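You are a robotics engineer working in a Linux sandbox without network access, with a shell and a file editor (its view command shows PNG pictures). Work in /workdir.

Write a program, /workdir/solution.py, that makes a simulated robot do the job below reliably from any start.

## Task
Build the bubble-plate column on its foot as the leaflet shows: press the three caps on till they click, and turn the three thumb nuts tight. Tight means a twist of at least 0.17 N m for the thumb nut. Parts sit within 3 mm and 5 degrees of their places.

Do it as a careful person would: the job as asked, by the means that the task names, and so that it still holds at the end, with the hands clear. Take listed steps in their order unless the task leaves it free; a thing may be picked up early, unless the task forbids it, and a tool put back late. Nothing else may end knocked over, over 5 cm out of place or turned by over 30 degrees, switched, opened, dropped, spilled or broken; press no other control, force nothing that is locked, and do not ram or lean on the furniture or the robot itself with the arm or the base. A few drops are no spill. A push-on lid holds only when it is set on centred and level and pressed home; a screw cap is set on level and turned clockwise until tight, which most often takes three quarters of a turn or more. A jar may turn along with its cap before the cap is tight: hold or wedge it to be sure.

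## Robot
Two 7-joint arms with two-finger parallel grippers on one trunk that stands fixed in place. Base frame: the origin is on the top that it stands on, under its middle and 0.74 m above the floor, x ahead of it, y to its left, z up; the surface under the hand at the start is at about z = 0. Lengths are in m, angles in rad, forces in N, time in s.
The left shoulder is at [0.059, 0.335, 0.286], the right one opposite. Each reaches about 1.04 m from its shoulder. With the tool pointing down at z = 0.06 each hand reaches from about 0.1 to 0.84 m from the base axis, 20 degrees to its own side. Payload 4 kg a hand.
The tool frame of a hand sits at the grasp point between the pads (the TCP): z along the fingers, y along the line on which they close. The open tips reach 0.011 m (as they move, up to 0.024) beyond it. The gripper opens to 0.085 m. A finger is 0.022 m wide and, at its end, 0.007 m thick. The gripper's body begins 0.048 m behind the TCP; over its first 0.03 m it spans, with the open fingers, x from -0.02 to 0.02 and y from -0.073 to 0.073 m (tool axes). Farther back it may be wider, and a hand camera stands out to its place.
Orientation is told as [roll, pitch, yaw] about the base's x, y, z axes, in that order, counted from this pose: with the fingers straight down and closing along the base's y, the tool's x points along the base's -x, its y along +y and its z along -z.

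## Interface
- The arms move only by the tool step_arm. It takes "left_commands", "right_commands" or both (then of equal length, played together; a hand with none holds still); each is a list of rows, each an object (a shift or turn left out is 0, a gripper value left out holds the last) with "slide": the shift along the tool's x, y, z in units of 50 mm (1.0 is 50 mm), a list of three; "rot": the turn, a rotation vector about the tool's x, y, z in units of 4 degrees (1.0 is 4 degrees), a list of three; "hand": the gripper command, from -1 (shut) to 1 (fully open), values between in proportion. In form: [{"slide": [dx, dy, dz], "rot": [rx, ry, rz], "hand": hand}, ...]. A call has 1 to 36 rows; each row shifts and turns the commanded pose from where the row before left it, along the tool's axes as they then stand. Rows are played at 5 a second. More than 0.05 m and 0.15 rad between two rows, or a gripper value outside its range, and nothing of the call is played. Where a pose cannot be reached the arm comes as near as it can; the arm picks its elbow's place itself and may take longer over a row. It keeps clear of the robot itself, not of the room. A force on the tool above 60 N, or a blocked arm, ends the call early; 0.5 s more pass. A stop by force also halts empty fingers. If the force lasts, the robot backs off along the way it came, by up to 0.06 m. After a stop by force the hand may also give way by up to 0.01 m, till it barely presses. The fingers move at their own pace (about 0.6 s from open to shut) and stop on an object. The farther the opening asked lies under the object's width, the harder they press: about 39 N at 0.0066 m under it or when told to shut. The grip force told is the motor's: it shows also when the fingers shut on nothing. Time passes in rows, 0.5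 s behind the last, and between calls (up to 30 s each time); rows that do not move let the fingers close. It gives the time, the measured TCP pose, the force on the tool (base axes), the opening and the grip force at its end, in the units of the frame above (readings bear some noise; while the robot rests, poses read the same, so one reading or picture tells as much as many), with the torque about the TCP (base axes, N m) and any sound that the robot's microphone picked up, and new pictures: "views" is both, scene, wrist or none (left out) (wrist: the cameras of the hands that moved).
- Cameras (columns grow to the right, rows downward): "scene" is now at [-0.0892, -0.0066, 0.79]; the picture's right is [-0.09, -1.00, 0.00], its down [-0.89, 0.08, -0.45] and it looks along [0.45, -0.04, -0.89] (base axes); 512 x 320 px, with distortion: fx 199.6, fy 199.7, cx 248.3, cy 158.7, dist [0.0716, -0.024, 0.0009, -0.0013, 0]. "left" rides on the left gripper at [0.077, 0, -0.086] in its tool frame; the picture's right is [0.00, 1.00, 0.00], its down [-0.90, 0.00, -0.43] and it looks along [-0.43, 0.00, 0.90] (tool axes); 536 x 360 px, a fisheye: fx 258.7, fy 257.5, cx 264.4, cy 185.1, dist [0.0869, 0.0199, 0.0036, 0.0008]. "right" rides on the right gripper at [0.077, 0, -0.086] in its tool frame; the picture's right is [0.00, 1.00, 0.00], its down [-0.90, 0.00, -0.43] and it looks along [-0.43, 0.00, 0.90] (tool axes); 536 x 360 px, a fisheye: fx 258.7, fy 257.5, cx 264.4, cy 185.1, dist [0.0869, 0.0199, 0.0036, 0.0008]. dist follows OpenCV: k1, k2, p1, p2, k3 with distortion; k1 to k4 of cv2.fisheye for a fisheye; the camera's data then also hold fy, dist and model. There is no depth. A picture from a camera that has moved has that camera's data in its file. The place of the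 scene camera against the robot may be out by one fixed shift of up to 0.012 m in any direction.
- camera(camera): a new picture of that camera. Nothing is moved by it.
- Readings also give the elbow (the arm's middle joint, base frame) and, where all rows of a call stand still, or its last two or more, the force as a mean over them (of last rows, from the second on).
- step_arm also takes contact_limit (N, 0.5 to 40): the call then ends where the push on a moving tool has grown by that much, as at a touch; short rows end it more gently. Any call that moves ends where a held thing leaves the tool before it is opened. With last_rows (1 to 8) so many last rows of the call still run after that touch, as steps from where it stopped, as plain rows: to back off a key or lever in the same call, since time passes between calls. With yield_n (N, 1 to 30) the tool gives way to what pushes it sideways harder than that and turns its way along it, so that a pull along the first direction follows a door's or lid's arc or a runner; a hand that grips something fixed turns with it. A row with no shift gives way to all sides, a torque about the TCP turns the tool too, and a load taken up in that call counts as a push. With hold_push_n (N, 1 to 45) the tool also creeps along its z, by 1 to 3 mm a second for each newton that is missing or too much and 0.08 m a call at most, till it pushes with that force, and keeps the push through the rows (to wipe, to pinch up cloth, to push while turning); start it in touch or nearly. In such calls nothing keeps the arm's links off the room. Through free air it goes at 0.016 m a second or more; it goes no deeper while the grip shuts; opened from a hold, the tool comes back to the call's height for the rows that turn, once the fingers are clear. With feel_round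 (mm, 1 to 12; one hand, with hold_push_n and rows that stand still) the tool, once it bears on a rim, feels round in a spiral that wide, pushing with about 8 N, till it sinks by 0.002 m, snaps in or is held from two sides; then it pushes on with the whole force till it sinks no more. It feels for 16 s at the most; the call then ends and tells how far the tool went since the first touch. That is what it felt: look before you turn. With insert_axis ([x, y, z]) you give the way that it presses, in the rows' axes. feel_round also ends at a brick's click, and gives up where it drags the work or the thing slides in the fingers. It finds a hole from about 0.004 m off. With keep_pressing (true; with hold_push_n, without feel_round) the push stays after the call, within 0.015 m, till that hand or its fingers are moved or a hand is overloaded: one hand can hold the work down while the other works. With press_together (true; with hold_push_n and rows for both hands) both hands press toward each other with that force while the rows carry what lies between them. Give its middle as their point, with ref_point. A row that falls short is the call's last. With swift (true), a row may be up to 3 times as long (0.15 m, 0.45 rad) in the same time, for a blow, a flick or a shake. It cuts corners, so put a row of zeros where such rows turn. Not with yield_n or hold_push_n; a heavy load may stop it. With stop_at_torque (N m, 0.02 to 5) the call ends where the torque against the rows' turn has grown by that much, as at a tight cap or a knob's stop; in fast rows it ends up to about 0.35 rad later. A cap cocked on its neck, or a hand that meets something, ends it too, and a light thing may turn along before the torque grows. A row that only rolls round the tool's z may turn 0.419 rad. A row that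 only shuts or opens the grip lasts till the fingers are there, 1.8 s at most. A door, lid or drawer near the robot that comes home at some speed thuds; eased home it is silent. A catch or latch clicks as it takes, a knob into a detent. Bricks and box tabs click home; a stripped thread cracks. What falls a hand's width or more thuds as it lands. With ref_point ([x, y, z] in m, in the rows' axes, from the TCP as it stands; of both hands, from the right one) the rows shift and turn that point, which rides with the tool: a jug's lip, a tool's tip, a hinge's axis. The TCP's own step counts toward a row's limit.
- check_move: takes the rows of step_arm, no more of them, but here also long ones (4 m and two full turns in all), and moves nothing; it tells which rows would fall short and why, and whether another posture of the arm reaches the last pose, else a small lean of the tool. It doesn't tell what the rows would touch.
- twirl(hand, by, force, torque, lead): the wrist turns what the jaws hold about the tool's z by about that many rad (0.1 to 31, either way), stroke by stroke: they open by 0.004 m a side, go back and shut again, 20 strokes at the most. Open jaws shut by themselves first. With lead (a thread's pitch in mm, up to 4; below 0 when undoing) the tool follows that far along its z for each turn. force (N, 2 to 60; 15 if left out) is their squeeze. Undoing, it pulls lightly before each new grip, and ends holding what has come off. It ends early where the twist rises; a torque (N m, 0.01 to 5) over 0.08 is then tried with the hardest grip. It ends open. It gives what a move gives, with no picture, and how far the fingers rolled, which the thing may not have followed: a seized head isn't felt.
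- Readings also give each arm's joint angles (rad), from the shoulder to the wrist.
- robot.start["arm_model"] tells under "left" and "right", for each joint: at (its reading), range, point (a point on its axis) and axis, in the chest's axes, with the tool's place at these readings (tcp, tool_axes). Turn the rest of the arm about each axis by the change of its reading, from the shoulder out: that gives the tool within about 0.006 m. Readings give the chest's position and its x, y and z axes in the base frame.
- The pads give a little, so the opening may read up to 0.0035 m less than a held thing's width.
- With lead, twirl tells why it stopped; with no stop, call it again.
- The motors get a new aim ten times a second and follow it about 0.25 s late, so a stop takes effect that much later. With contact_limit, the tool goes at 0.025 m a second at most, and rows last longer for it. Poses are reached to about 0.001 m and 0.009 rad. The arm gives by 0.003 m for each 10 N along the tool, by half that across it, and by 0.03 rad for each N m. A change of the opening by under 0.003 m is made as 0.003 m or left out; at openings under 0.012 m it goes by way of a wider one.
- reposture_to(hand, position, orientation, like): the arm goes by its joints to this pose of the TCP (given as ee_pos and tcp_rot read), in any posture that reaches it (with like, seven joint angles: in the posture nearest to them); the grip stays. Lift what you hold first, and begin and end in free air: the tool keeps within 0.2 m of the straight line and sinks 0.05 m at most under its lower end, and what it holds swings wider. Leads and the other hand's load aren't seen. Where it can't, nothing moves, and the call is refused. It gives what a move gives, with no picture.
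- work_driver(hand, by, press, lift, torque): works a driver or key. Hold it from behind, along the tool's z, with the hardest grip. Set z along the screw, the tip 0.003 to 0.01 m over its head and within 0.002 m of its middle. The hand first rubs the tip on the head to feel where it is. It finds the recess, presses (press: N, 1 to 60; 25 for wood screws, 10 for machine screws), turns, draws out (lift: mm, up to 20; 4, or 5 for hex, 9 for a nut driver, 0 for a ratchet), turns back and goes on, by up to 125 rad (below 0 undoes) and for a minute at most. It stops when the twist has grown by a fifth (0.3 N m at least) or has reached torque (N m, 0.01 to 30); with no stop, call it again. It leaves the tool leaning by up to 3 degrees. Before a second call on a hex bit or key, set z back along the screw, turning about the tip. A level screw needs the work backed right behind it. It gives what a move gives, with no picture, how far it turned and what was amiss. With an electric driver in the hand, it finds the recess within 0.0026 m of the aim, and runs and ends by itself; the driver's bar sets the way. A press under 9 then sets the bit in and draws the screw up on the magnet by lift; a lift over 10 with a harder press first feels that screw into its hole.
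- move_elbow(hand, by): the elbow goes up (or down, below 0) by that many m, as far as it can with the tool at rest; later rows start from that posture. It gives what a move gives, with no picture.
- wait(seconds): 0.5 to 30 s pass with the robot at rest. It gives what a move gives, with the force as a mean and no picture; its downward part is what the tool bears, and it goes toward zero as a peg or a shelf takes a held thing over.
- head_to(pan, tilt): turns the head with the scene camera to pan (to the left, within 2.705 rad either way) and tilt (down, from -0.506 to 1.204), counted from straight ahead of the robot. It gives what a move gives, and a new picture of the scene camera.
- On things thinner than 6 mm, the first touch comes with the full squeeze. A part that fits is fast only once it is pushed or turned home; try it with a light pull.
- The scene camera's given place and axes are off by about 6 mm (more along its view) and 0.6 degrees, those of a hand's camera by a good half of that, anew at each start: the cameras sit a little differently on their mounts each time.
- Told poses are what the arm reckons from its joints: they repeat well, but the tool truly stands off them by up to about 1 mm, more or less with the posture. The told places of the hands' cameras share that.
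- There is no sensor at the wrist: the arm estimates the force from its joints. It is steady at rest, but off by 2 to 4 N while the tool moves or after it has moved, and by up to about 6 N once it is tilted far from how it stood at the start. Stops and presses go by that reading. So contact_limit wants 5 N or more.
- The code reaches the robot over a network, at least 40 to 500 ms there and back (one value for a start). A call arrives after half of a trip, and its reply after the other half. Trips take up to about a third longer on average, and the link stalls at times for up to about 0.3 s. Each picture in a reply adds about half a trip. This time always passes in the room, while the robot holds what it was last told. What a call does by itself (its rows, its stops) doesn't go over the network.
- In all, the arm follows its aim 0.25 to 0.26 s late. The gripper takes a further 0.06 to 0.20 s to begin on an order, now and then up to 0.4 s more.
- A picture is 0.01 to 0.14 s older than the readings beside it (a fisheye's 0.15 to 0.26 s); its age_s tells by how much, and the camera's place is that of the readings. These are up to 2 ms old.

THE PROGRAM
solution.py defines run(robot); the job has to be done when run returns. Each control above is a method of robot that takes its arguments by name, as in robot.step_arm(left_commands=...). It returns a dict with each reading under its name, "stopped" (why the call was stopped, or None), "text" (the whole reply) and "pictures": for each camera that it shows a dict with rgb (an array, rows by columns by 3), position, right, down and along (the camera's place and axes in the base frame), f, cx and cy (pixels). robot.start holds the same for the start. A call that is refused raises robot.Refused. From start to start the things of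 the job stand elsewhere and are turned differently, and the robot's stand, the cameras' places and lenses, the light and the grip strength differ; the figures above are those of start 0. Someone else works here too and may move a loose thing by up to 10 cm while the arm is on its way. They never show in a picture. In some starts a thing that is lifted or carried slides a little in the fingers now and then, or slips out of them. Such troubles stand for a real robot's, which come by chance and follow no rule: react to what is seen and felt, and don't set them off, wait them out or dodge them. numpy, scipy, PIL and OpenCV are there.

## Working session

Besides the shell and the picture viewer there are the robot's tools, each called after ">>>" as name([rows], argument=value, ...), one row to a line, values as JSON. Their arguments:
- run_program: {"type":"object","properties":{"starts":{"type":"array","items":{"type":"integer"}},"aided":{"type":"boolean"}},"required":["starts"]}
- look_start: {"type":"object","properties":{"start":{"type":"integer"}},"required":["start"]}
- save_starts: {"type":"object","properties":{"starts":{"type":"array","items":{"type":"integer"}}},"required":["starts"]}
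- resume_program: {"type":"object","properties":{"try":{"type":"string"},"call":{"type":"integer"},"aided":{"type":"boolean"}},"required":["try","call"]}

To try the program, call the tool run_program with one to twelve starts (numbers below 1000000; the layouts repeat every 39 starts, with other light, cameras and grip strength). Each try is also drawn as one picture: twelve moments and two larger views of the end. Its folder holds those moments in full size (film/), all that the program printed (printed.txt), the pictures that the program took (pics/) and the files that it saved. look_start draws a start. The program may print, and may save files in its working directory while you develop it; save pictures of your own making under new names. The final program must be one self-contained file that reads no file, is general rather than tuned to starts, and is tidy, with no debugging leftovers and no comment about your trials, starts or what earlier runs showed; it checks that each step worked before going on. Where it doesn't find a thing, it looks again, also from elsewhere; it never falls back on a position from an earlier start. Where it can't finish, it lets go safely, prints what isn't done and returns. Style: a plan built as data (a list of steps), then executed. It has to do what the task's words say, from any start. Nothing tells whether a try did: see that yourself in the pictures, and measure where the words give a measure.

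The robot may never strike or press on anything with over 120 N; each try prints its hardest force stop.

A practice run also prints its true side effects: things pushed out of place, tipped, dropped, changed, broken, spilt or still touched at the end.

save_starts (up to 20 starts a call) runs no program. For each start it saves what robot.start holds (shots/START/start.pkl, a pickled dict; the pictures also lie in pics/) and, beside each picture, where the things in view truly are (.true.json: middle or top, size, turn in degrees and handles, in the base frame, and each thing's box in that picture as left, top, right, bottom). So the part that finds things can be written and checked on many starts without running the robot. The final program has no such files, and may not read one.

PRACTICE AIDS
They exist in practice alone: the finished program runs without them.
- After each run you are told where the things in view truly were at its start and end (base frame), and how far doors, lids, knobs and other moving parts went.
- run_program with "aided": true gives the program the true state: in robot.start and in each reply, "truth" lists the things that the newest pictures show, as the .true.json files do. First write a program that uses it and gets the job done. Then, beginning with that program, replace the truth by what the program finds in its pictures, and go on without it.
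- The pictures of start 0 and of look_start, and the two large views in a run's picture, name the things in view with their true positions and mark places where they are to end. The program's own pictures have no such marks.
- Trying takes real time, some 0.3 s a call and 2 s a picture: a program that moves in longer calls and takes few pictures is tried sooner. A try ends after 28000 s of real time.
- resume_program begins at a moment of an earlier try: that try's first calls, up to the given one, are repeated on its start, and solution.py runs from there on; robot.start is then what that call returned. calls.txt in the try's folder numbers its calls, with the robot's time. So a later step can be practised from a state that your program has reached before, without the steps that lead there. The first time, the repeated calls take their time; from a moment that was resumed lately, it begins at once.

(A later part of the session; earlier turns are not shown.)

```bash
cd /workdir && cat src/c_view.py src/d_shapes.py
```

```text
# ---------------------------------------------------------------- pictures

class View:
    """A picture with its camera. A hand's picture also knows the tool's pose and the fingers' opening."""

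    def __init__(self, picture, arm=None, tool=None, width=None):
        self.lens, self.arm, self.tool, self.width = picture, arm, tool, width
        self.rgb = picture["rgb"].astype(np.float32)
        self.size = np.array(self.rgb.shape[1::-1])

    def camera(self, fix=None):
        if self.arm is None:
            return pose(self.lens["position"], np.array([self.lens[axis] for axis in ("right", "down", "along")]).T)
        fix = self.arm.camera_fix if fix is None else fix
        return self.tool @ CAMERA_MOUNT @ pose(fix[:3], rot(fix[3:6]))

    @property
    def eye(self):
        return self.camera()[:3, 3]

    def project(self, points, fix=None):
        lens, k = self.lens, self.lens["dist"]
        local = apply(inverse(self.camera(fix)), points)
        across = np.hypot(local[..., 0], local[..., 1]) + 1e-12
        angle = np.arctan2(across, local[..., 2])
        if lens["model"] == "fisheye":
            radius = angle * np.polyval([k[3], k[2], k[1], k[0], 1], angle ** 2)
        else:
            slope = np.tan(np.minimum(angle, 1.05))
            radius = slope * np.polyval([k[1], k[0], 1], slope ** 2)
        focal, centre = np.array([lens["f"], lens["fy"]]), np.array([lens["cx"], lens["cy"]])
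        if self.arm is not None:
            fix = self.arm.camera_fix if fix is None else fix
            focal, centre = focal * (1 + fix[6]), centre + fix[7:9]
        return local[..., :2] * (radius / across)[..., None] * focal + centre

    def within(self, pixels):
        return ((pixels > 2) & (pixels < self.size - 3)).all(-1)

    def shows(self, points, pixels):
        """Which of the points are in the picture and not behind the hand."""
        seen = self.within(pixels)
        back = inverse(self.tool)
        eye = apply(back, self.eye)
        low = seen & (pixels[..., 1] > 175)
        fingers = grown(hand_boxes(round(self.width, 3))[:-5], 0.8 * MM)
        seen[low] = ~behind_boxes(eye, apply(back, points[low]) - eye, fingers)
        return seen

    @cached_property
    def tensor(self):
        smooth = cv2.GaussianBlur(self.rgb, (0, 0), 0.7)
        dx, dy = (cv2.Sobel(smooth, cv2.CV_32F, *order, scale=0.125) for order in ((1, 0), (0, 1)))
        return (dx * dx).sum(2), (dx * dy).sum(2), (dy * dy).sum(2)

    @cached_property
    def noise(self):
        """The steepness that the picture's grain alone makes."""
        xx, _, yy = self.tensor
        return 2.0 * np.sqrt(np.percentile(xx + yy, 40))

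    @cached_property
    def grain(self):
        """For each pixel, the direction across its edge at the double angle; short where there is no edge."""
        xx, xy, yy = self.tensor
        return np.dstack([xx - yy, 2 * xy]) / (cv2.dilate(xx + yy, np.ones((3, 3))) + self.noise ** 2)[..., None]

    @cached_property
    def tint(self):
        """For each pixel, how much warmer and how much greener than the blue mat it is. Shade hardly changes this."""
        logs = np.log(cv2.GaussianBlur(self.rgb, (0, 0), 0.8) + 6)
        warm = logs[..., 0] - logs[..., 2]
        tint = np.dstack([warm, logs[..., 1] - logs[..., 0] + 0.6 * warm])
        lit = tint[self.rgb.sum(2) > 120]
        mat = np.median(lit[lit[:, 0] <= np.percentile(lit[:, 0], 15)], axis=0)
        for _ in range(4):
            mat = np.median(lit[np.linalg.norm(lit - mat, axis=1) < 0.1], axis=0)
        return tint - mat


def sample(image, pixels, order=cv2.INTER_LINEAR):
    """The image's values at a grid of pixels."""
    return cv2.remap(image, pixels.astype(np.float32), None, order, borderMode=cv2.BORDER_REPLICATE)


def ground(low, high, pitch, z=0.0):
    """A level grid of points, indexed by row (y) and column (x)."""
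    x, y = np.meshgrid(*(np.arange(a, b, pitch) for a, b in zip(low[:2], high[:2])))
    return np.dstack([x, y, np.full_like(x, z)])


@dataclass
class Table:
    """The mat. Its frame lies in the middle of the edge along the wall, with x pointing into the wall."""
    frame: np.ndarray
    depth: float
    length: float

    def to_wall(self, points):
        return -apply(inverse(self.frame), points)[..., 0]

    def margin(self, points):
        """How far the points lie inside the mat's edges."""
        x, y, _ = np.moveaxis(apply(inverse(self.frame), points), -1, 0)
        return np.minimum(np.minimum(-x, x + self.depth), self.length / 2 - np.abs(y))


def find_table(view):
    """The mat is the large blue area; the wall is the wood beyond one of its long edges."""
    points = ground((-1.0, -1.3), (1.6, 1.3), 0.01)
    pixels = view.project(points)
    seen, warm = view.within(pixels), sample(view.tint, pixels)[..., 0]
    blue = ndimage.binary_opening(seen & (warm < 0.16) & (sample(view.rgb, pixels).sum(2) > 120), iterations=3)
    labels, count = ndimage.label(blue)
    areas = np.bincount(labels.ravel())[1:]
    if count == 0 or areas.max() < 2000:
        return None
    mat = np.isin(labels, 1 + np.flatnonzero(areas > 0.1 * areas.max()))
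    centre, (length, depth), angle = cv2.minAreaRect(points[mat][:, :2].astype(np.float32))
    if length < depth:
        length, depth, angle = depth, length, angle + 90

    def warmth(table):
        beyond = seen & (table.to_wall(points) < -0.03) & (table.margin(points) > -0.25)
        return np.median(warm[beyond]) if beyond.any() else 0.0

    return max((Table(pose([*centre, 0]) @ spin((angle + side) * DEG) @ pose([depth / 2, 0, 0]), depth, length)
                for side in (90, -90)), key=warmth)


# ---------------------------------------------------------------- the things

class Shape:
    """A thing's form in millimetres, standing on z = 0.

    tubes: (x, y, inner radius, outer radius, bottom, top);
    rims: (x, y, radius, height, 1 if it shows only from above, -1 if only from below, else 0);
    panels: (middle, half of one side, half of the other). It looks the same again after a turn by the period.
    """

    def __init__(self, name, colour, tubes=(), rims=(), panels=(), period=0.0, pitch=3 * MM):
        self.name, self.colour, self.period = name, colour, period
        self.tubes = np.reshape(tubes, (-1, 6)) * MM
        self.rims = np.reshape(rims, (-1, 5)) * MM
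        self.panels = np.reshape(panels, (-1, 3, 3)) * MM
        self.skin = self.surface(pitch)
        self.height = self.skin[:, 2].max()
        self.radius = np.hypot(*self.skin[:, :2].T).max()
        self.middle = np.array([0, 0, self.height / 2])

    def surface(self, pitch):
        def span(low, high):
            return np.linspace(low, high, int(np.ceil((high - low) / pitch)) + 1)

        points = []
        for x, y, inner, outer, bottom, top in self.tubes:
            rings = [(outer, z) for z in span(bottom, top)] + [(r, top) for r in span(inner, outer)[:-1]]
            points += [circle([x, y, z], r, pitch)[0] for r, z in rings]
        for middle, u, v in self.panels:
            a, b = np.meshgrid(*(span(-length, length) / length for length in np.linalg.norm([u, v], axis=1)))
            points.append(middle + a.reshape(-1, 1) * u + b.reshape(-1, 1) * v)
        return np.vstack(points)

    def edges(self, eye, pitch):
        """Points and directions of the lines that an eye at this place can expect to see."""
        curves = [circle([x, y, z], radius, pitch) for x, y, radius, z, face in self.rims if face * (eye[2] - z) >= 0]
        for x, y, _, outer, bottom, top in self.tubes:
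            distance = np.hypot(eye[0] - x, eye[1] - y)
            if top - bottom > 8 * MM and distance > 1.5 * outer:
                for side in (1, -1):
                    foot = polar(outer, np.arctan2(eye[1] - y, eye[0] - x) + side * np.arccos(outer / distance))
                    curves.append(segment(foot + [x, y, bottom], foot + [x, y, top], pitch))
        for middle, u, v in self.panels:
            if np.cross(u, v) @ (eye - middle) > 0:
                for a, b in ((u, v), (-u, v), (v, u), (-v, u)):
                    curves.append(segment(middle + a - b, middle + a + b, pitch))
        curves.append((np.zeros((0, 3)), np.zeros((0, 3))))
        return np.vstack([curve[0] for curve in curves]), np.vstack([curve[1] for curve in curves])

    def hides(self, points, eye):
        """Which of the points lie behind this form."""
        hidden = np.zeros(len(points), bool)
        rays, skin = eye - points + 1e-9, 0.2 * MM
        for x, y, inner, outer, bottom, top in self.tubes if self.colour != "clear" else ():
            a, b = (bottom + skin - points[:, 2]) / rays[:, 2], (top - skin - points[:, 2]) / rays[:, 2]
            enter, leave = np.maximum(np.minimum(a, b), 0), np.minimum(np.maximum(a, b), 1)
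            start, way = points[:, :2] - [x, y], rays[:, :2]
            nearest = np.minimum(np.maximum(-(start * way).sum(1) / (way * way).sum(1), enter), leave)
            radii = [np.hypot(*(start + share[:, None] * way).T) for share in (nearest, enter, leave)]
            hidden |= (enter < leave) & (radii[0] < outer - skin) & (np.maximum(*radii[1:]) > inner + skin)
        for middle, u, v in self.panels:
            normal = unit(np.cross(u, v))
            share = (middle - points) @ normal / (rays @ normal)
            met = points + share[:, None] * rays - middle
            hidden |= (share > 0.003) & (share < 1) & (np.abs(met @ u) < u @ u) & (np.abs(met @ v) < v @ v)
        return hidden


def circle(centre, radius, pitch):
    angles = np.linspace(0, TURN, max(10, int(TURN * radius / pitch)), endpoint=False)
    cos, sin, zero = np.cos(angles), np.sin(angles), 0 * angles
    return centre + radius * np.c_[cos, sin, zero], np.c_[-sin, cos, zero]


def segment(start, end, pitch):
    shares = np.linspace(0, 1, max(3, int(np.linalg.norm(end - start) / pitch)) + 2)[1:-1, None]
    return start + shares * (end - start), np.tile(unit(end - start), (len(shares), 1))


def thrice(radius, first, *rest):
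    return [(*polar(radius, first + i * TURN / 3)[:2], *rest) for i in range(3)]


def centred(*rows):
    return [(0, 0, *row) for row in rows]


ROD_CIRCLE, RISER_CIRCLE = 54.0, 20.5
RING_RIMS = centred((33.75, 48, 1), (62.6, 48, 1))
RING = Shape("ring", "steel", centred((33.75, 62.6, 41.5, 48)), RING_RIMS)
FOOT = Shape("foot", "steel",
             centred((33.75, 62.6, 41.5, 48), (33.75, 38, 8, 41.5)) + thrice(ROD_CIRCLE, 0, 0, 2.9, 48, 135),
             RING_RIMS, [[(0, 0, 8), (69.5, 0, 0), (0, 69.5, 0)]], TURN)
PLATE = Shape("plate", "copper",
              centred((6.7, 63, 0, 2.5), (31.8, 33.3, 2.5, 7.5)) + thrice(RISER_CIRCLE, 60 * DEG, 3.5, 4.3, 2.5, 18.5),
              centred((63, 2.5, 1), (6.7, 2.5, 1), (31.8, 7.5, 1), (63, 0, -1), (6.7, 0, -1))
              + thrice(ROD_CIRCLE, 0, 3.7, 2.5, 1) + thrice(ROD_CIRCLE, 0, 3.7, 0, -1)
              + thrice(RISER_CIRCLE, 60 * DEG, 3.5, 18.5, 1), period=TURN / 3)
PIPE = Shape("pipe", "copper", centred((5.3, 6.2, 0, 48), (6.2, 8.5, 18, 21)),
             centred((5.3, 48, 1), (6.2, 48, 0), (8.5, 21, 1), (8.5, 18, -1), (6.2, 0, 0), (5.3, 0, -1)))
CAP = Shape("cap", "copper", centred((0, 9.6, 0, 18), (0, 8.2, 18, 21)),
            centred((8.5, 21.2, 0), (9.6, 0, 0), (8.8, -0.7, -1), (7.2, -0.7, -1), (5.6, -0.7, -1)))
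GLASS = Shape("glass", "clear", centred((34, 37.5, 0, 70)),
              centred((34, 70, 1), (37.5, 70, 0), (37.5, 0, 0), (34, 0, -1)))
GASKET = Shape("gasket", "red", centred((30.2, 40, 7, 10), (30.2, 33, 0, 7)),
               centred((40, 10, 1), (30.2, 10, 1), (30.2, 0, 0), (40, 7, -1), (33, 0, -1)))
FLANGE = Shape("flange", "brass", centred((16, 63, 0, 4), (16, 17.5, 4, 36)),
               centred((63, 4, 1), (16, 36, 1), (17.5, 36, 0), (63, 0, -1), (16, 0, -1))
               + thrice(ROD_CIRCLE, 0, 3.6, 4, 1) + thrice(ROD_CIRCLE, 0, 3.6, 0, -1), period=TURN / 3)
NUT = Shape("nut", "brass", centred((2.8, 11.7, 6, 16), (2.8, 6, 0, 6)),
            centred((11.65, 16, 1), (2.75, 16, 1), (11.7, 6, 0), (6, 0, 0), (2.8, 0, -1)))
PARTS = {PLATE: 1, FLANGE: 1, GASKET: 1, GLASS: 1, NUT: 3, CAP: 3, PIPE: 1}
LEAFLET = Shape("leaflet", "paper", panels=[[(0, 0, 132), (96, 0, 132), (0, 210, 0)]], period=TURN, pitch=8 * MM)
TRUNK = Shape("trunk", "steel", [(0, 0, 0, 50, 0, 85), (-5, 0, 19, 19, 85, 760), (60, 330, 0, 60, 0, 330),
                                 (60, -330, 0, 60, 0, 330)],
              panels=[[(-22, 0, z), (98, 0, 0), (0, 27, 0)] for z in (85, 98, 111)], pitch=8 * MM)


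@dataclass(eq=False)
class Thing:
    shape: Shape
    pose: np.ndarray
    support: float = 0.0

    @property
    def middle(self):
        return apply(self.pose, self.shape.middle)

    @property
    def skin(self):
        return apply(self.pose, self.shape.skin)

    def hides(self, points, eye):
        back = inverse(self.pose)
        return self.shape.hides(apply(back, points), apply(back, eye))


# ---------------------------------------------------------------- fitting forms to pictures

def outline(thing, view, others=(), spacing=2.0):
    """The thing's edges that the view shows: points in the thing's own axes, their pixels and their normals there."""
    eye = view.eye
    pitch = spacing * np.linalg.norm(eye - thing.middle) / view.lens["f"]
    local, tangents = thing.shape.edges(apply(inverse(thing.pose), eye), pitch)
    points = apply(thing.pose, local)
    pixels = view.project(points)
    seen = view.shows(points, pixels)
    for screen in (thing, *others):
        seen[seen] = ~screen.hides(points[seen], eye)
    along = unit(view.project(apply(thing.pose, local[seen] + 1e-5 * tangents[seen])) - pixels[seen])
    return local[seen], pixels[seen], along[:, ::-1] * [1, -1]


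def scan(thing, views, shifts, others=()):
    """How well the pictures' edges agree with the thing's, for each of these shifts of it."""
    total, count = np.zeros(len(shifts)), 0
    for view in views:
        local, _, normals = outline(thing, view, others, 3.0)
        if len(local) > 3:
            local, normals = local[::len(local) // 80 + 1], normals[::len(local) // 80 + 1]
            doubled = np.c_[normals[:, 0] ** 2 - normals[:, 1] ** 2, 2 * normals.prod(1)]
            total += (sample(view.grain, view.project(apply(thing.pose, local) + shifts[:, None])) * doubled).sum((1, 2))
            count += len(local)
    return total / max(count, 1)


def nearest_edges(view, pixels, normals, reach):
    """How far along its normal each pixel is from the best edge within reach, and whether there is one."""
    steps = np.arange(-reach - 2, reach + 2.1, 0.25)
    line = pixels[:, None] + normals[:, None] * steps[:, None]
    aside = (normals[:, ::-1] * [0.8, -0.8])[:, None]
    profile = sum(sample(view.rgb, line + side * aside, cv2.INTER_CUBIC) for side in (-1, 0, 1)) / 3
    slope = 4 * np.linalg.norm(ndimage.gaussian_filter1d(profile, 2.4, axis=1, order=1), axis=2)
    before, at, after = slope[:, :-2], slope[:, 1:-1], slope[:, 2:]
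    steps = steps[1:-1]
    merit = (at > before) & (at >= after) & (np.abs(steps) <= reach) & (at > view.noise)
    merit = merit * np.sqrt(at) * np.exp(-0.7 * (steps / reach) ** 2)
    best = np.arange(len(pixels)), merit.argmax(1)
    bend = np.minimum(before[best] - 2 * at[best] + after[best], -1e-6)
    return steps[best[1]] + np.clip(0.125 * (before[best] - after[best]) / bend, -0.2, 0.2), merit[best] > 0


def refine(thing, views, leeway, others=(), reaches=(4, 2.5, 1.5, 1.5), axes=None, arm=None):
    """Moves a thing till its edges lie on the pictures', within a leeway of three shifts and three turns.

    With an arm, that arm's camera is calibrated too. The result's support is the share of its edges that were found.
    """
    frame = pose(thing.middle, axes)
    leeway = np.r_[leeway, CAMERA_LEEWAY if arm else []]
    free = np.flatnonzero(leeway)
    state = np.r_[np.zeros(6), arm.camera_fix if arm else []]

    def placed(x):
        return frame @ pose(x[:3], rot(x[3:6])) @ inverse(frame) @ thing.pose

    def misses(x):
        return np.concatenate([((view.project(apply(placed(x), local), x[6:] if arm else None) - found) * normals).sum(1)
                               for view, local, found, normals in matches])

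    for reach in reaches:
        matches, expected = [], 0
        for view in views:
            local, pixels, normals = outline(Thing(thing.shape, placed(state)), view, others)
            if len(local):
                offsets, found = nearest_edges(view, pixels, normals, reach)
                matches.append((view, local[found], (pixels + normals * offsets[:, None])[found], normals[found]))
                expected += len(local)
        if sum(len(match[1]) for match in matches) < 8:
            return Thing(thing.shape, thing.pose)
        miss = misses(state)
        slopes = np.array([misses(state + 1e-6 * np.eye(len(state))[i]) - miss for i in free]).T / 1e-6
        step, prior = np.zeros(len(free)), leeway[free] ** -2.0
        for scale in reach * np.array([0.5, 0.4, 0.3, 0.25, 0.25, 0.25]):
            weights = EDGE_WEIGHT / (1 + ((miss + slopes @ step) / scale) ** 2)
            step = -np.linalg.solve(slopes.T @ (slopes * weights[:, None]) + np.diag(prior),
                                    slopes.T @ (weights * miss) + prior * state[free])
        state[free] += step
        if arm:
            arm.camera_fix = state[6:].copy()
    return Thing(thing.shape, placed(state), np.exp(-(misses(state) / 0.7) ** 2).sum() / expected)


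CAMERA_LEEWAY = [4 * MM] * 3 + [0.6 * DEG] * 3 + [0.01, 2.0, 2.0]
EDGE_WEIGHT = 1.0
```

```bash
cd /workdir && cat src/e_find.py src/f_room.py
```

```text
# ---------------------------------------------------------------- finding things

PLAIN, SURE, LIKELY = 0.48, 0.42, 0.25
GLARE = 250
LEVELS = (0.0, 6 * MM, 18 * MM)
TILTS = {PIPE: [94 * DEG], CAP: [90 * DEG], NUT: [90 * DEG, 46 * DEG], GLASS: [90 * DEG]}
GREEN_TO_WARM = {"copper": 0.065, "brass": 0.245, "red": -0.15}
RESTING = np.array([20 * MM, 20 * MM, 0.7 * MM, 0.5 * DEG, 0.5 * DEG, 0])
LEANING = np.array([20 * MM, 20 * MM, 10 * MM, 10 * DEG, 10 * DEG, 0])
TURNING = np.array([0, 0, 0, 0, 0, 10 * DEG])


def likeness(tint, colour):
    """From 0 to 1, how well these tints go with that material."""
    warm, green = tint[..., 0], tint[..., 1]
    if colour == "clear":
        return np.clip((green - 0.1 * warm) / 0.02, 0, 1) * np.clip((0.35 - warm) / 0.1, 0, 1)
    ratio = green / np.maximum(warm, 0.1)
    return np.clip((warm - 0.15) / 0.25, 0, 1) / (1 + ((ratio - GREEN_TO_WARM[colour]) / 0.09) ** 4)


class Chart:
    """A part of the mat from above: the mean tint that the views show on a level just over it."""
    PITCH, COARSE, LEVEL = 2 * MM, 4, 12 * MM

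    def __init__(self, views, table, low, high, screens=()):
        nodes = ground(low, high, self.PITCH * self.COARSE, self.LEVEL)
        self.points = self.spread(nodes)
        total, count = np.zeros(self.points.shape[:2] + (2,), np.float32), 0
        self.least = np.full(self.points.shape[:2], np.inf, np.float32)
        for view in views:
            pixels = view.project(nodes)
            seen = view.shows(nodes, pixels)
            for screen in screens:
                seen[seen] = ~screen.hides(nodes[seen], view.eye)
            seen, tint = self.spread(seen) > 0.99, sample(view.tint, self.spread(pixels))
            total, count = total + tint * seen[..., None], count + seen
            self.least = np.where(seen, np.minimum(self.least, tint[..., 0]), self.least)
        self.known = (count >= 2) & (table.margin(self.points) > 0.035)
        self.tint = (total / np.maximum(count, 1)[..., None] * self.known[..., None]).astype(np.float32)
        self.solid = self.known & (self.least > 0.1) & (self.tint[..., 0] > 0.22)
        self.open = self.known.copy()

    def spread(self, coarse):
        return cv2.resize(coarse.astype(np.float32), None, fx=self.COARSE, fy=self.COARSE)

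    def cells(self, points):
        """The row and the column of each point, and whether it is on the chart."""
        cells = np.round((points - self.points[2, 2])[:, 1::-1] / self.PITCH).astype(int) + 2
        return cells, ((cells >= 0) & (cells < self.known.shape)).all(1)

    def knows(self, points):
        cells, on = self.cells(points)
        on[on] = self.known[tuple(cells[on].T)]
        return on

    def footprint(self, points, margin):
        cells, on = self.cells(points)
        empty = np.ones(self.known.shape, np.uint8)
        empty[tuple(cells[on].T)] = 0
        return cv2.distanceTransform(empty, cv2.DIST_L2, 5) * self.PITCH <= margin

    def explain(self, thing, margin=6 * MM):
        self.open &= ~self.footprint(np.vstack([thing.skin, thing.middle]), margin)

    def stencil(self, feature, inside, outside):
        kernel = (inside / inside.sum() - outside / outside.sum()).astype(np.float32)
        return cv2.filter2D(feature.astype(np.float32), -1, kernel, borderType=cv2.BORDER_CONSTANT)

    def offsets(self, reach):
        steps = np.arange(-int(reach / self.PITCH), int(reach / self.PITCH) + 1) * self.PITCH
        return np.meshgrid(steps, steps)

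    def seeds(self, shape, count):
        """The places that look most like a round patch of this shape's colour and size."""
        outer = shape.rims[:, 2].max()
        radius = np.hypot(*self.offsets(outer + 0.016))
        inside = (radius < outer) & (radius > (0.7 * outer if shape is GASKET else -1))
        response = self.stencil(likeness(self.tint, shape.colour) * self.open, inside, radius > outer + 0.008)
        peaks = (response == ndimage.maximum_filter(response, int(outer / self.PITCH))) & (response > 0.12) & self.known
        return self.points[peaks][np.argsort(-response[peaks])[:count]] * [1, 1, 0]

    def blobs(self, depth=1.5 * PITCH):
        """The places of each patch that is not mat and that no known thing explains, from this deep within it."""
        solid = self.solid & self.open
        solid = solid if depth < 0.02 else ndimage.binary_fill_holes(solid)
        deep = cv2.distanceTransform(solid.astype(np.uint8), cv2.DIST_L2, 5) * self.PITCH >= depth
        labels, count = ndimage.label(ndimage.binary_dilation(deep))
        blobs = [self.points[labels == label] * [1, 1, 0] for label in range(1, count + 1)]
        return [blob for blob in blobs if len(blob) >= 7]


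def find_leaflet(chart, table):
    """The leaflet stands by the wall: its lower edge is the one long straight border of the mat there."""
    x, y = chart.offsets(0.24)
    near_wall, best = table.to_wall(chart.points) < 0.36, (0.3, None)
    for yaw in yaw_of(table.frame) + np.arange(-30, 31, 1.5) * DEG:
        back, aside = x * np.cos(yaw) + y * np.sin(yaw), np.abs(y * np.cos(yaw) - x * np.sin(yaw))
        inside = (back > 0) & (back < 0.03) & (aside < 0.207)
        response = chart.stencil(chart.solid, inside, (back > -0.025) & (back < 0.03) & (aside < 0.235) & ~inside)
        cell = np.unravel_index((response * near_wall).argmax(), response.shape)
        if response[cell] > best[0]:
            best = response[cell], Thing(LEAFLET, pose(chart.points[cell] * [1, 1, 0]) @ spin(yaw) @ pose([0.092, 0, 0]))
    return best[1]


def best_views(views, point, count=6, others=()):
    def shows(view):
        return view.shows(point[None], view.project(point[None]))[0] and not any(
            thing.hides(point[None], view.eye)[0] for thing in others)

    return sorted(filter(shows, views), key=lambda view: ((view.eye - point) ** 2).sum() / abs(view.eye - point)[2])[:count]


def disc(radius, pitch):
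    shifts = ground((-radius, -radius), (radius + 1e-6, radius + 1e-6), pitch).reshape(-1, 3)
    return shifts[np.hypot(*shifts[:, :2].T) <= radius]


def slid(thing, views, shifts, others=()):
    """The thing after the best of these shifts, with that shift's score as its support."""
    scores = scan(thing, views, shifts, others)
    return Thing(thing.shape, shifted(thing.pose, shifts[scores.argmax()]), scores.max())


def turned(thing, views, others=()):
    """The thing after the turn about its own axis that suits the views best."""
    poses = [thing.pose @ spin(angle) for angle in np.arange(0, thing.shape.period, 2.5 * DEG)]
    return Thing(thing.shape, max(poses, key=lambda T: scan(Thing(thing.shape, T), views, np.zeros((1, 3)), others)[0]))


def credit(thing, views, others=()):
    """The thing's support, marked down where the views show another colour on it."""
    points = apply(thing.pose, 0.9 * thing.shape.skin[::len(thing.shape.skin) // 150 + 1] + 0.1 * thing.shape.middle)
    tints = []
    for view in views:
        pixels = view.project(points)
        seen = view.shows(points, pixels) & (sample(view.rgb, pixels[None])[0].max(1) < GLARE)
        for other in others:
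            seen[seen] = ~other.hides(points[seen], view.eye)
        tints.append(sample(view.tint, pixels[None])[0][seen])
    tints = np.vstack([np.zeros((0, 2)), *tints])
    return thing.support * (0.3 + 0.7 * (likeness(np.median(tints, axis=0), thing.shape.colour) if len(tints) else 0.5))


def resting(shape, spot, level=0.0, tilt=0.0, yaw=0.0):
    """A shape that rests on this level with its middle over the spot, its top tilted toward the yaw."""
    rotation = spin(yaw) @ pose(rotation=rot([0, tilt, 0]))
    skin = apply(rotation, shape.skin)
    return Thing(shape, shifted(rotation, [*(spot - apply(rotation, shape.middle))[:2], level - skin[:, 2].min()]))


def at_other_levels(thing):
    """A small upright part as it would stand on the mat, in the plate's rest or on that rest's rim."""
    small = thing.shape.radius < 0.02 and tilt_of(thing.pose) < 10 * DEG
    rises = [level - thing.pose[2, 3] for level in LEVELS if small]
    return [Thing(thing.shape, shifted(thing.pose, rise * UP)) for rise in rises if abs(rise) > 3 * MM]


def fitted(guesses, views, shifts, others):
    """The best of these guesses after sliding, turning and refining them."""
    found = []
    for thing in sorted((slid(guess, views, shifts, others) for guess in guesses), key=lambda thing: -thing.support)[:3]:
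        leeway = leeway_of(thing)
        thing = refine(thing, views, leeway, others, (5, 3, 2, 1.5) if thing.shape.radius > 0.02 else (2, 1.5, 1.5))
        found.append(thing)
    thing = max(found, key=lambda thing: thing.support)
    if thing.shape.period:
        thing = refine(turned(thing, views[:3], others), views, leeway_of(thing) + TURNING, others, (2.5, 1.5))
    return Thing(thing.shape, thing.pose, credit(thing, views, others))


def leeway_of(thing):
    if thing.shape.radius > 0.05:
        return LEANING
    return RESTING if abs(thing.pose[2, 2]) > 0.98 else RESTING * [1, 1, 3, 10, 10, 1] + TURNING


def around(spot, things):
    return [thing for thing in things if apart(thing.pose, spot) < thing.shape.radius + 0.11 and thing.shape is not TRUNK]


def find_foot(chart, views):
    """Places where the foot's ring may be, the likeliest first."""
    found = []
    for blob in chart.blobs(0.046):
        spot = blob.mean(0)
        rings = [slid(Thing(RING, pose(spot)), [view], blob - spot) for view in best_views(views, spot + 0.048 * UP, 3)]
        found += [Thing(RING, ring.pose, ring.support + np.mean([other.support * (apart(other.pose, ring.pose) < 0.012)
                                                                 for other in rings])) for ring in rings]
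    found.sort(key=lambda ring: -ring.support)
    note("    foot", *(f"{np.round(t.pose[:2, 3] / MM)} {t.support:.2f}" for t in found[:5]))  #D
    return [ring for i, ring in enumerate(found) if all(apart(ring.pose, better.pose) > 0.03 for better in found[:i])]


def calibrate(arm, foot, views, leeway):
    """Fits the arm's camera and the foot together; the views are from all round, which tells the two apart."""
    equations = [[[1 / leeway, 0, 0, 0, 0], [0, 1 / leeway, 0, 0, 0], [0, 0, 250, 0, 0], [0, 0, 0, 250, 0]]]
    for view in views:
        ring = slid(Thing(RING, foot.pose), [view], disc(0.018, MM))
        seen_off = np.c_[np.eye(2), -view.camera()[:2, :2], (ring.pose - foot.pose)[:2, 3]]
        equations.append(seen_off * 500 * (ring.support > 0.3))
    equations = np.vstack(equations)
    shift = np.linalg.lstsq(equations[:, :4], equations[:, 4])[0]
    arm.camera_fix = arm.camera_fix + np.r_[shift[2:], np.zeros(7)]
    foot = Thing(foot.shape, shifted(foot.pose, [*shift[:2], 0]))
    leeway = np.array([leeway, leeway, 0, 0, 0, 2 * DEG])
    if foot.shape is RING:
        foot = refine(foot, views, leeway, reaches=(6, 4, 2.5), arm=arm)
        foot = turned(Thing(FOOT, foot.pose), views[:3])
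    return refine(foot, views, leeway, reaches=(4, 2.5, 1.5, 1.5), arm=arm)


def find_large(shape, chart, views, things):
    found = []
    for seed in chart.seeds(shape, 3):
        others = around(seed, things)
        guesses = [resting(shape, seed, level) for level in ((0, 0.009, 0.018) if shape is PLATE else (0,))]
        if shape is PLATE:
            guesses += [Thing(shape, pose(seed + 0.016 * UP, rot(polar(13 * DEG, k * TURN / 8)))) for k in range(8)]
        found.append(fitted(guesses, best_views(views, seed + shape.height * UP, 6, others), disc(0.018, 1.5 * MM), others))
        note("    large", shape.name, tell(found[-1].pose), round(found[-1].support, 2))  #D
        if found[-1].support < SURE and shape in TILTS:
            found += find_small([shape], seed + disc(0.03, 3 * MM), views, things, any_way_up=True)
        if max(thing.support for thing in found) > SURE:
            break
    return found


def find_lying(shape, tilt, spot, level, views, shifts, others):
    """A part that has toppled, its two ends told apart by a closer try each way."""
    def best(spot, yaws, shifts):
        return fitted([resting(shape, spot, level, tilt, yaw) for yaw in yaws], views, shifts, others)

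    rough = best(spot, np.arange(0, TURN, 10 * DEG), shifts)
    yaw = np.arctan2(rough.pose[1, 2], rough.pose[0, 2])
    return max((best(rough.middle, end + np.array([-5, 0, 5]) * DEG, disc(5 * MM, MM)) for end in (yaw, yaw + np.pi)),
               key=lambda thing: thing.support)


def find_small(shapes, blob, views, things, levels=(0.0,), any_way_up=False):
    """Each of these shapes as it would best fit into the blob."""
    spot = blob.mean(0)
    others = around(spot, things)
    near = best_views(views, spot + (max(levels) + 0.025) * UP, 6, others)
    shifts = (blob[:, None] - spot + [[0, 0, 0], [MM, MM, 0]]).reshape(-1, 3)
    found = [fitted([resting(shape, spot, level) for level in levels], near, shifts, others) for shape in shapes]
    for shape in shapes if any_way_up else ():
        if shape is not GLASS:
            found.append(fitted([resting(shape, spot, levels[0], np.pi)], near, shifts, others))
        found += [find_lying(shape, tilt, spot, levels[0], near[:4], shifts[::2], others) for tilt in TILTS[shape]]
    note("    blob", np.round(spot[:2] / MM), len(blob), *(f"{t.shape.name}/{tilt_of(t.pose) / DEG:.0f}/{t.pose[2, 3] / MM:.0f} {t.support:.2f}" for t in found))  #D
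    return found


# ---------------------------------------------------------------- moving about

class Room:
    """What one arm must keep clear of just now: points with a radius each, the wall and the table."""
    AMPLE = 0.03

    def __init__(self, arm, table, points, other):
        self.arm, self.table = arm, table
        self.points = np.vstack([points, other[0]])
        self.radii = np.r_[np.zeros(len(points)), other[1]]
        self.tall = (self.points[:, 2] > 0.1) & (np.hypot(*(self.points - arm.shoulder)[:, :2].T) > 0.07)

    @cached_property
    def tree(self):
        return cKDTree(self.points[self.radii == 0])

    def gap(self, T, width):
        """The least room round the hand and the arm at this pose, up to ample."""
        local = apply(inverse(T), self.points)
        near = (np.abs(local - [0.02, 0, -0.165]) < (self.radii + self.AMPLE)[:, None] + [0.08, 0.075, 0.195]).all(1)
        corners, links = apply(T, hand_corners(width)), self.arm.links(*self.arm.joints(T))
        return min((gaps(local[near], hand_boxes(width)) - self.radii[near]).min(initial=self.AMPLE),
                   (cdist(links, self.points[self.tall]) - self.radii[self.tall]).min() - LINK_RADIUS - 0.01,
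                   self.table.to_wall(corners).min() - 0.025,
                   self.table.to_wall(links).min() - LINK_RADIUS - 0.025)

    def free(self, T, width, load=None):
        """The same, counting the table top and what the hand holds."""
        least = min(self.gap(T, width), lowest(T, width))
        if load is not None:
            skin = apply(T @ load.pose, load.shape.skin[::len(load.shape.skin) // 300 + 1])
            least = min(least, skin[:, 2].min(), self.tree.query(skin, distance_upper_bound=self.AMPLE)[0].min())
        return least

    def clear_of(self, T, way, width):
        """The nearest pose along this way that is higher than a loose part can be, and as clear of things as it gets."""
        load, best, most = self.arm.load, T, -np.inf
        for distance in np.arange(0, 0.25, 0.005):
            out = shifted(T, distance * way)
            height = min(lowest(out, width), apply(out, load.skin)[:, 2].min() if load else 1)
            space = self.free(out, width, load) if height > 0.085 else height - 1
            if space > most + 1 * MM:
                best, most = out, space
            if space > 0.016 or height > 0.18 or self.arm.strain(shifted(out, 0.005 * way), TURN) > 1.02:
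                break
        return best

    def easiest(self, poses, width):
        """The best of these tool poses for fingers round a part that wide: its cost, the pose and their opening."""
        def effort(T):
            if slant_cost(T) == np.inf or min(lowest(T, width), lowest(T, spread)) < 0.8 * MM or self.arm.shuns(T):
                return np.inf
            strain = max(self.arm.strain(T), self.arm.strain(shifted(T, 0.11 * UP)))
            return strain ** 6 + slant_cost(T) + 4 * T[2, 1] ** 2 if strain < 0.99 else np.inf

        def crowding(T, opening, backs):
            least = self.AMPLE
            for back in backs:
                least = min(least, self.gap(shifted(T, back * outward(T)), opening))
                if least < 0.7 * MM:
                    return np.inf
            return 2 * max(0, 1 - least / (7 * MM)) ** 2

        best, spread = (np.inf, None, None), round(min(width + 16 * MM, FULL_OPEN), 4)
        for cost, T in sorted(((effort(T), T) for T in poses), key=lambda choice: choice[0]):
            shut = crowding(T, width, (0,)) if cost < best[0] else np.inf
            for spare, price in ((16 * MM, 0.0), (7 * MM, 0.3)):
                if cost + shut + price < best[0]:
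                    opening = round(min(width + spare, FULL_OPEN), 4)
                    total = cost + price + max(shut, crowding(T, opening, (0, 0.02, 0.045, 0.08)))
                    best = (total, T, opening) if total < best[0] else best
        return best

    def route(self, goal, width):
        """Legs of a way to the goal: up, round the shoulder and down, no higher than it takes to keep clear."""
        arm = self.arm
        a, b = arm.present_posture(), arm.posture(goal)
        wanted = min(0.022, *(self.free(T, width, arm.load) - 2 * MM for T in (arm.aim, goal)))
        best, most = None, min(wanted, 4 * MM)
        for detour, height in itertools.product(range(4), (0, 0.1, 0.14, 0.18, 0.22, 0.27, 0.32, 0.38)):
            up, over = arm.raised(a, height), arm.raised(b, height)
            clear = np.r_[0.4, (a[1] + b[1]) / 4, max(up[2], over[2])]
            between = [[], [np.r_[over[:3], up[3:]]], [np.r_[up[:3], over[3:]]],
                       [np.r_[clear, up[3:]], np.r_[clear, over[3:]]]][detour]
            stations = [a, up, *between, over, b]
            legs = [arm.sweep(p, q) for p, q in zip(stations, stations[1:]) if not np.allclose(p, q)] or [[goal]]
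            least = wanted
            for T in itertools.chain(*legs):
                least = min(least, self.free(T, width, arm.load)) if arm.strain(T, TURN) < 1.04 else -1
                if least < most:
                    break
            else:
                best, most = legs, least
                if least >= wanted:
                    break
        return best

    def travel(self, goal, width=None):
        arm = self.arm
        legs = self.route(goal, max(arm.width, width or 0))
        if legs is None:
            raise Trouble(f"there is no clear way for the {arm.name} arm")
        arm.parked = False
        for leg in legs:
            stopped = arm.follow(leg, 0.025 if arm.load else 0.04, width)
            if stopped:
                raise Trouble(f"the {arm.name} arm was {stopped}")
            arm.raise_elbow()
        arm.settle(goal)

    def look_pose(self, target, eye, yaw=None, period=TURN, haste=1.0):
        """The handiest tool pose that has the camera at the eye and the target in full view, with its cost."""
        arm, choices = self.arm, []
        heading, roll = np.arctan2(*(eye - arm.shoulder)[1::-1]), arm.present_posture()[3]
        for lean, turn in itertools.product(np.array([0, 15, -15, 30, -30, 45]) * DEG, np.arange(0, TURN, 15 * DEG)):
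            R = rot(polar(lean, heading - 90 * DEG)) @ (spin(turn) @ DOWN)[:3, :3]
            T = pose(eye - R @ CAMERA_MOUNT[:3, 3], R)
            x, y, z = apply(inverse(T @ CAMERA_MOUNT), target)
            aside, down = np.arctan2(x, z), np.arctan2(y, z)
            if abs(aside) < 36 * DEG and -31 * DEG < down < 1 * DEG and arm.strain(T) < 0.95 and not arm.shuns(T):
                cost = 2 * abs(lean) + 3 * (down + 14 * DEG) ** 2 + aside ** 2 + arm.strain(T) ** 4
                cost += 0.15 * haste * abs(arm.posture(T)[3] - roll) + (0 if yaw is None else abs(wrap(turn - yaw, period)))
                choices.append((cost, T))
        choices.sort(key=lambda choice: choice[0])
        return next(((cost, T) for cost, T in choices if self.free(T, FULL_OPEN) > 0.018), (np.inf, None))
```

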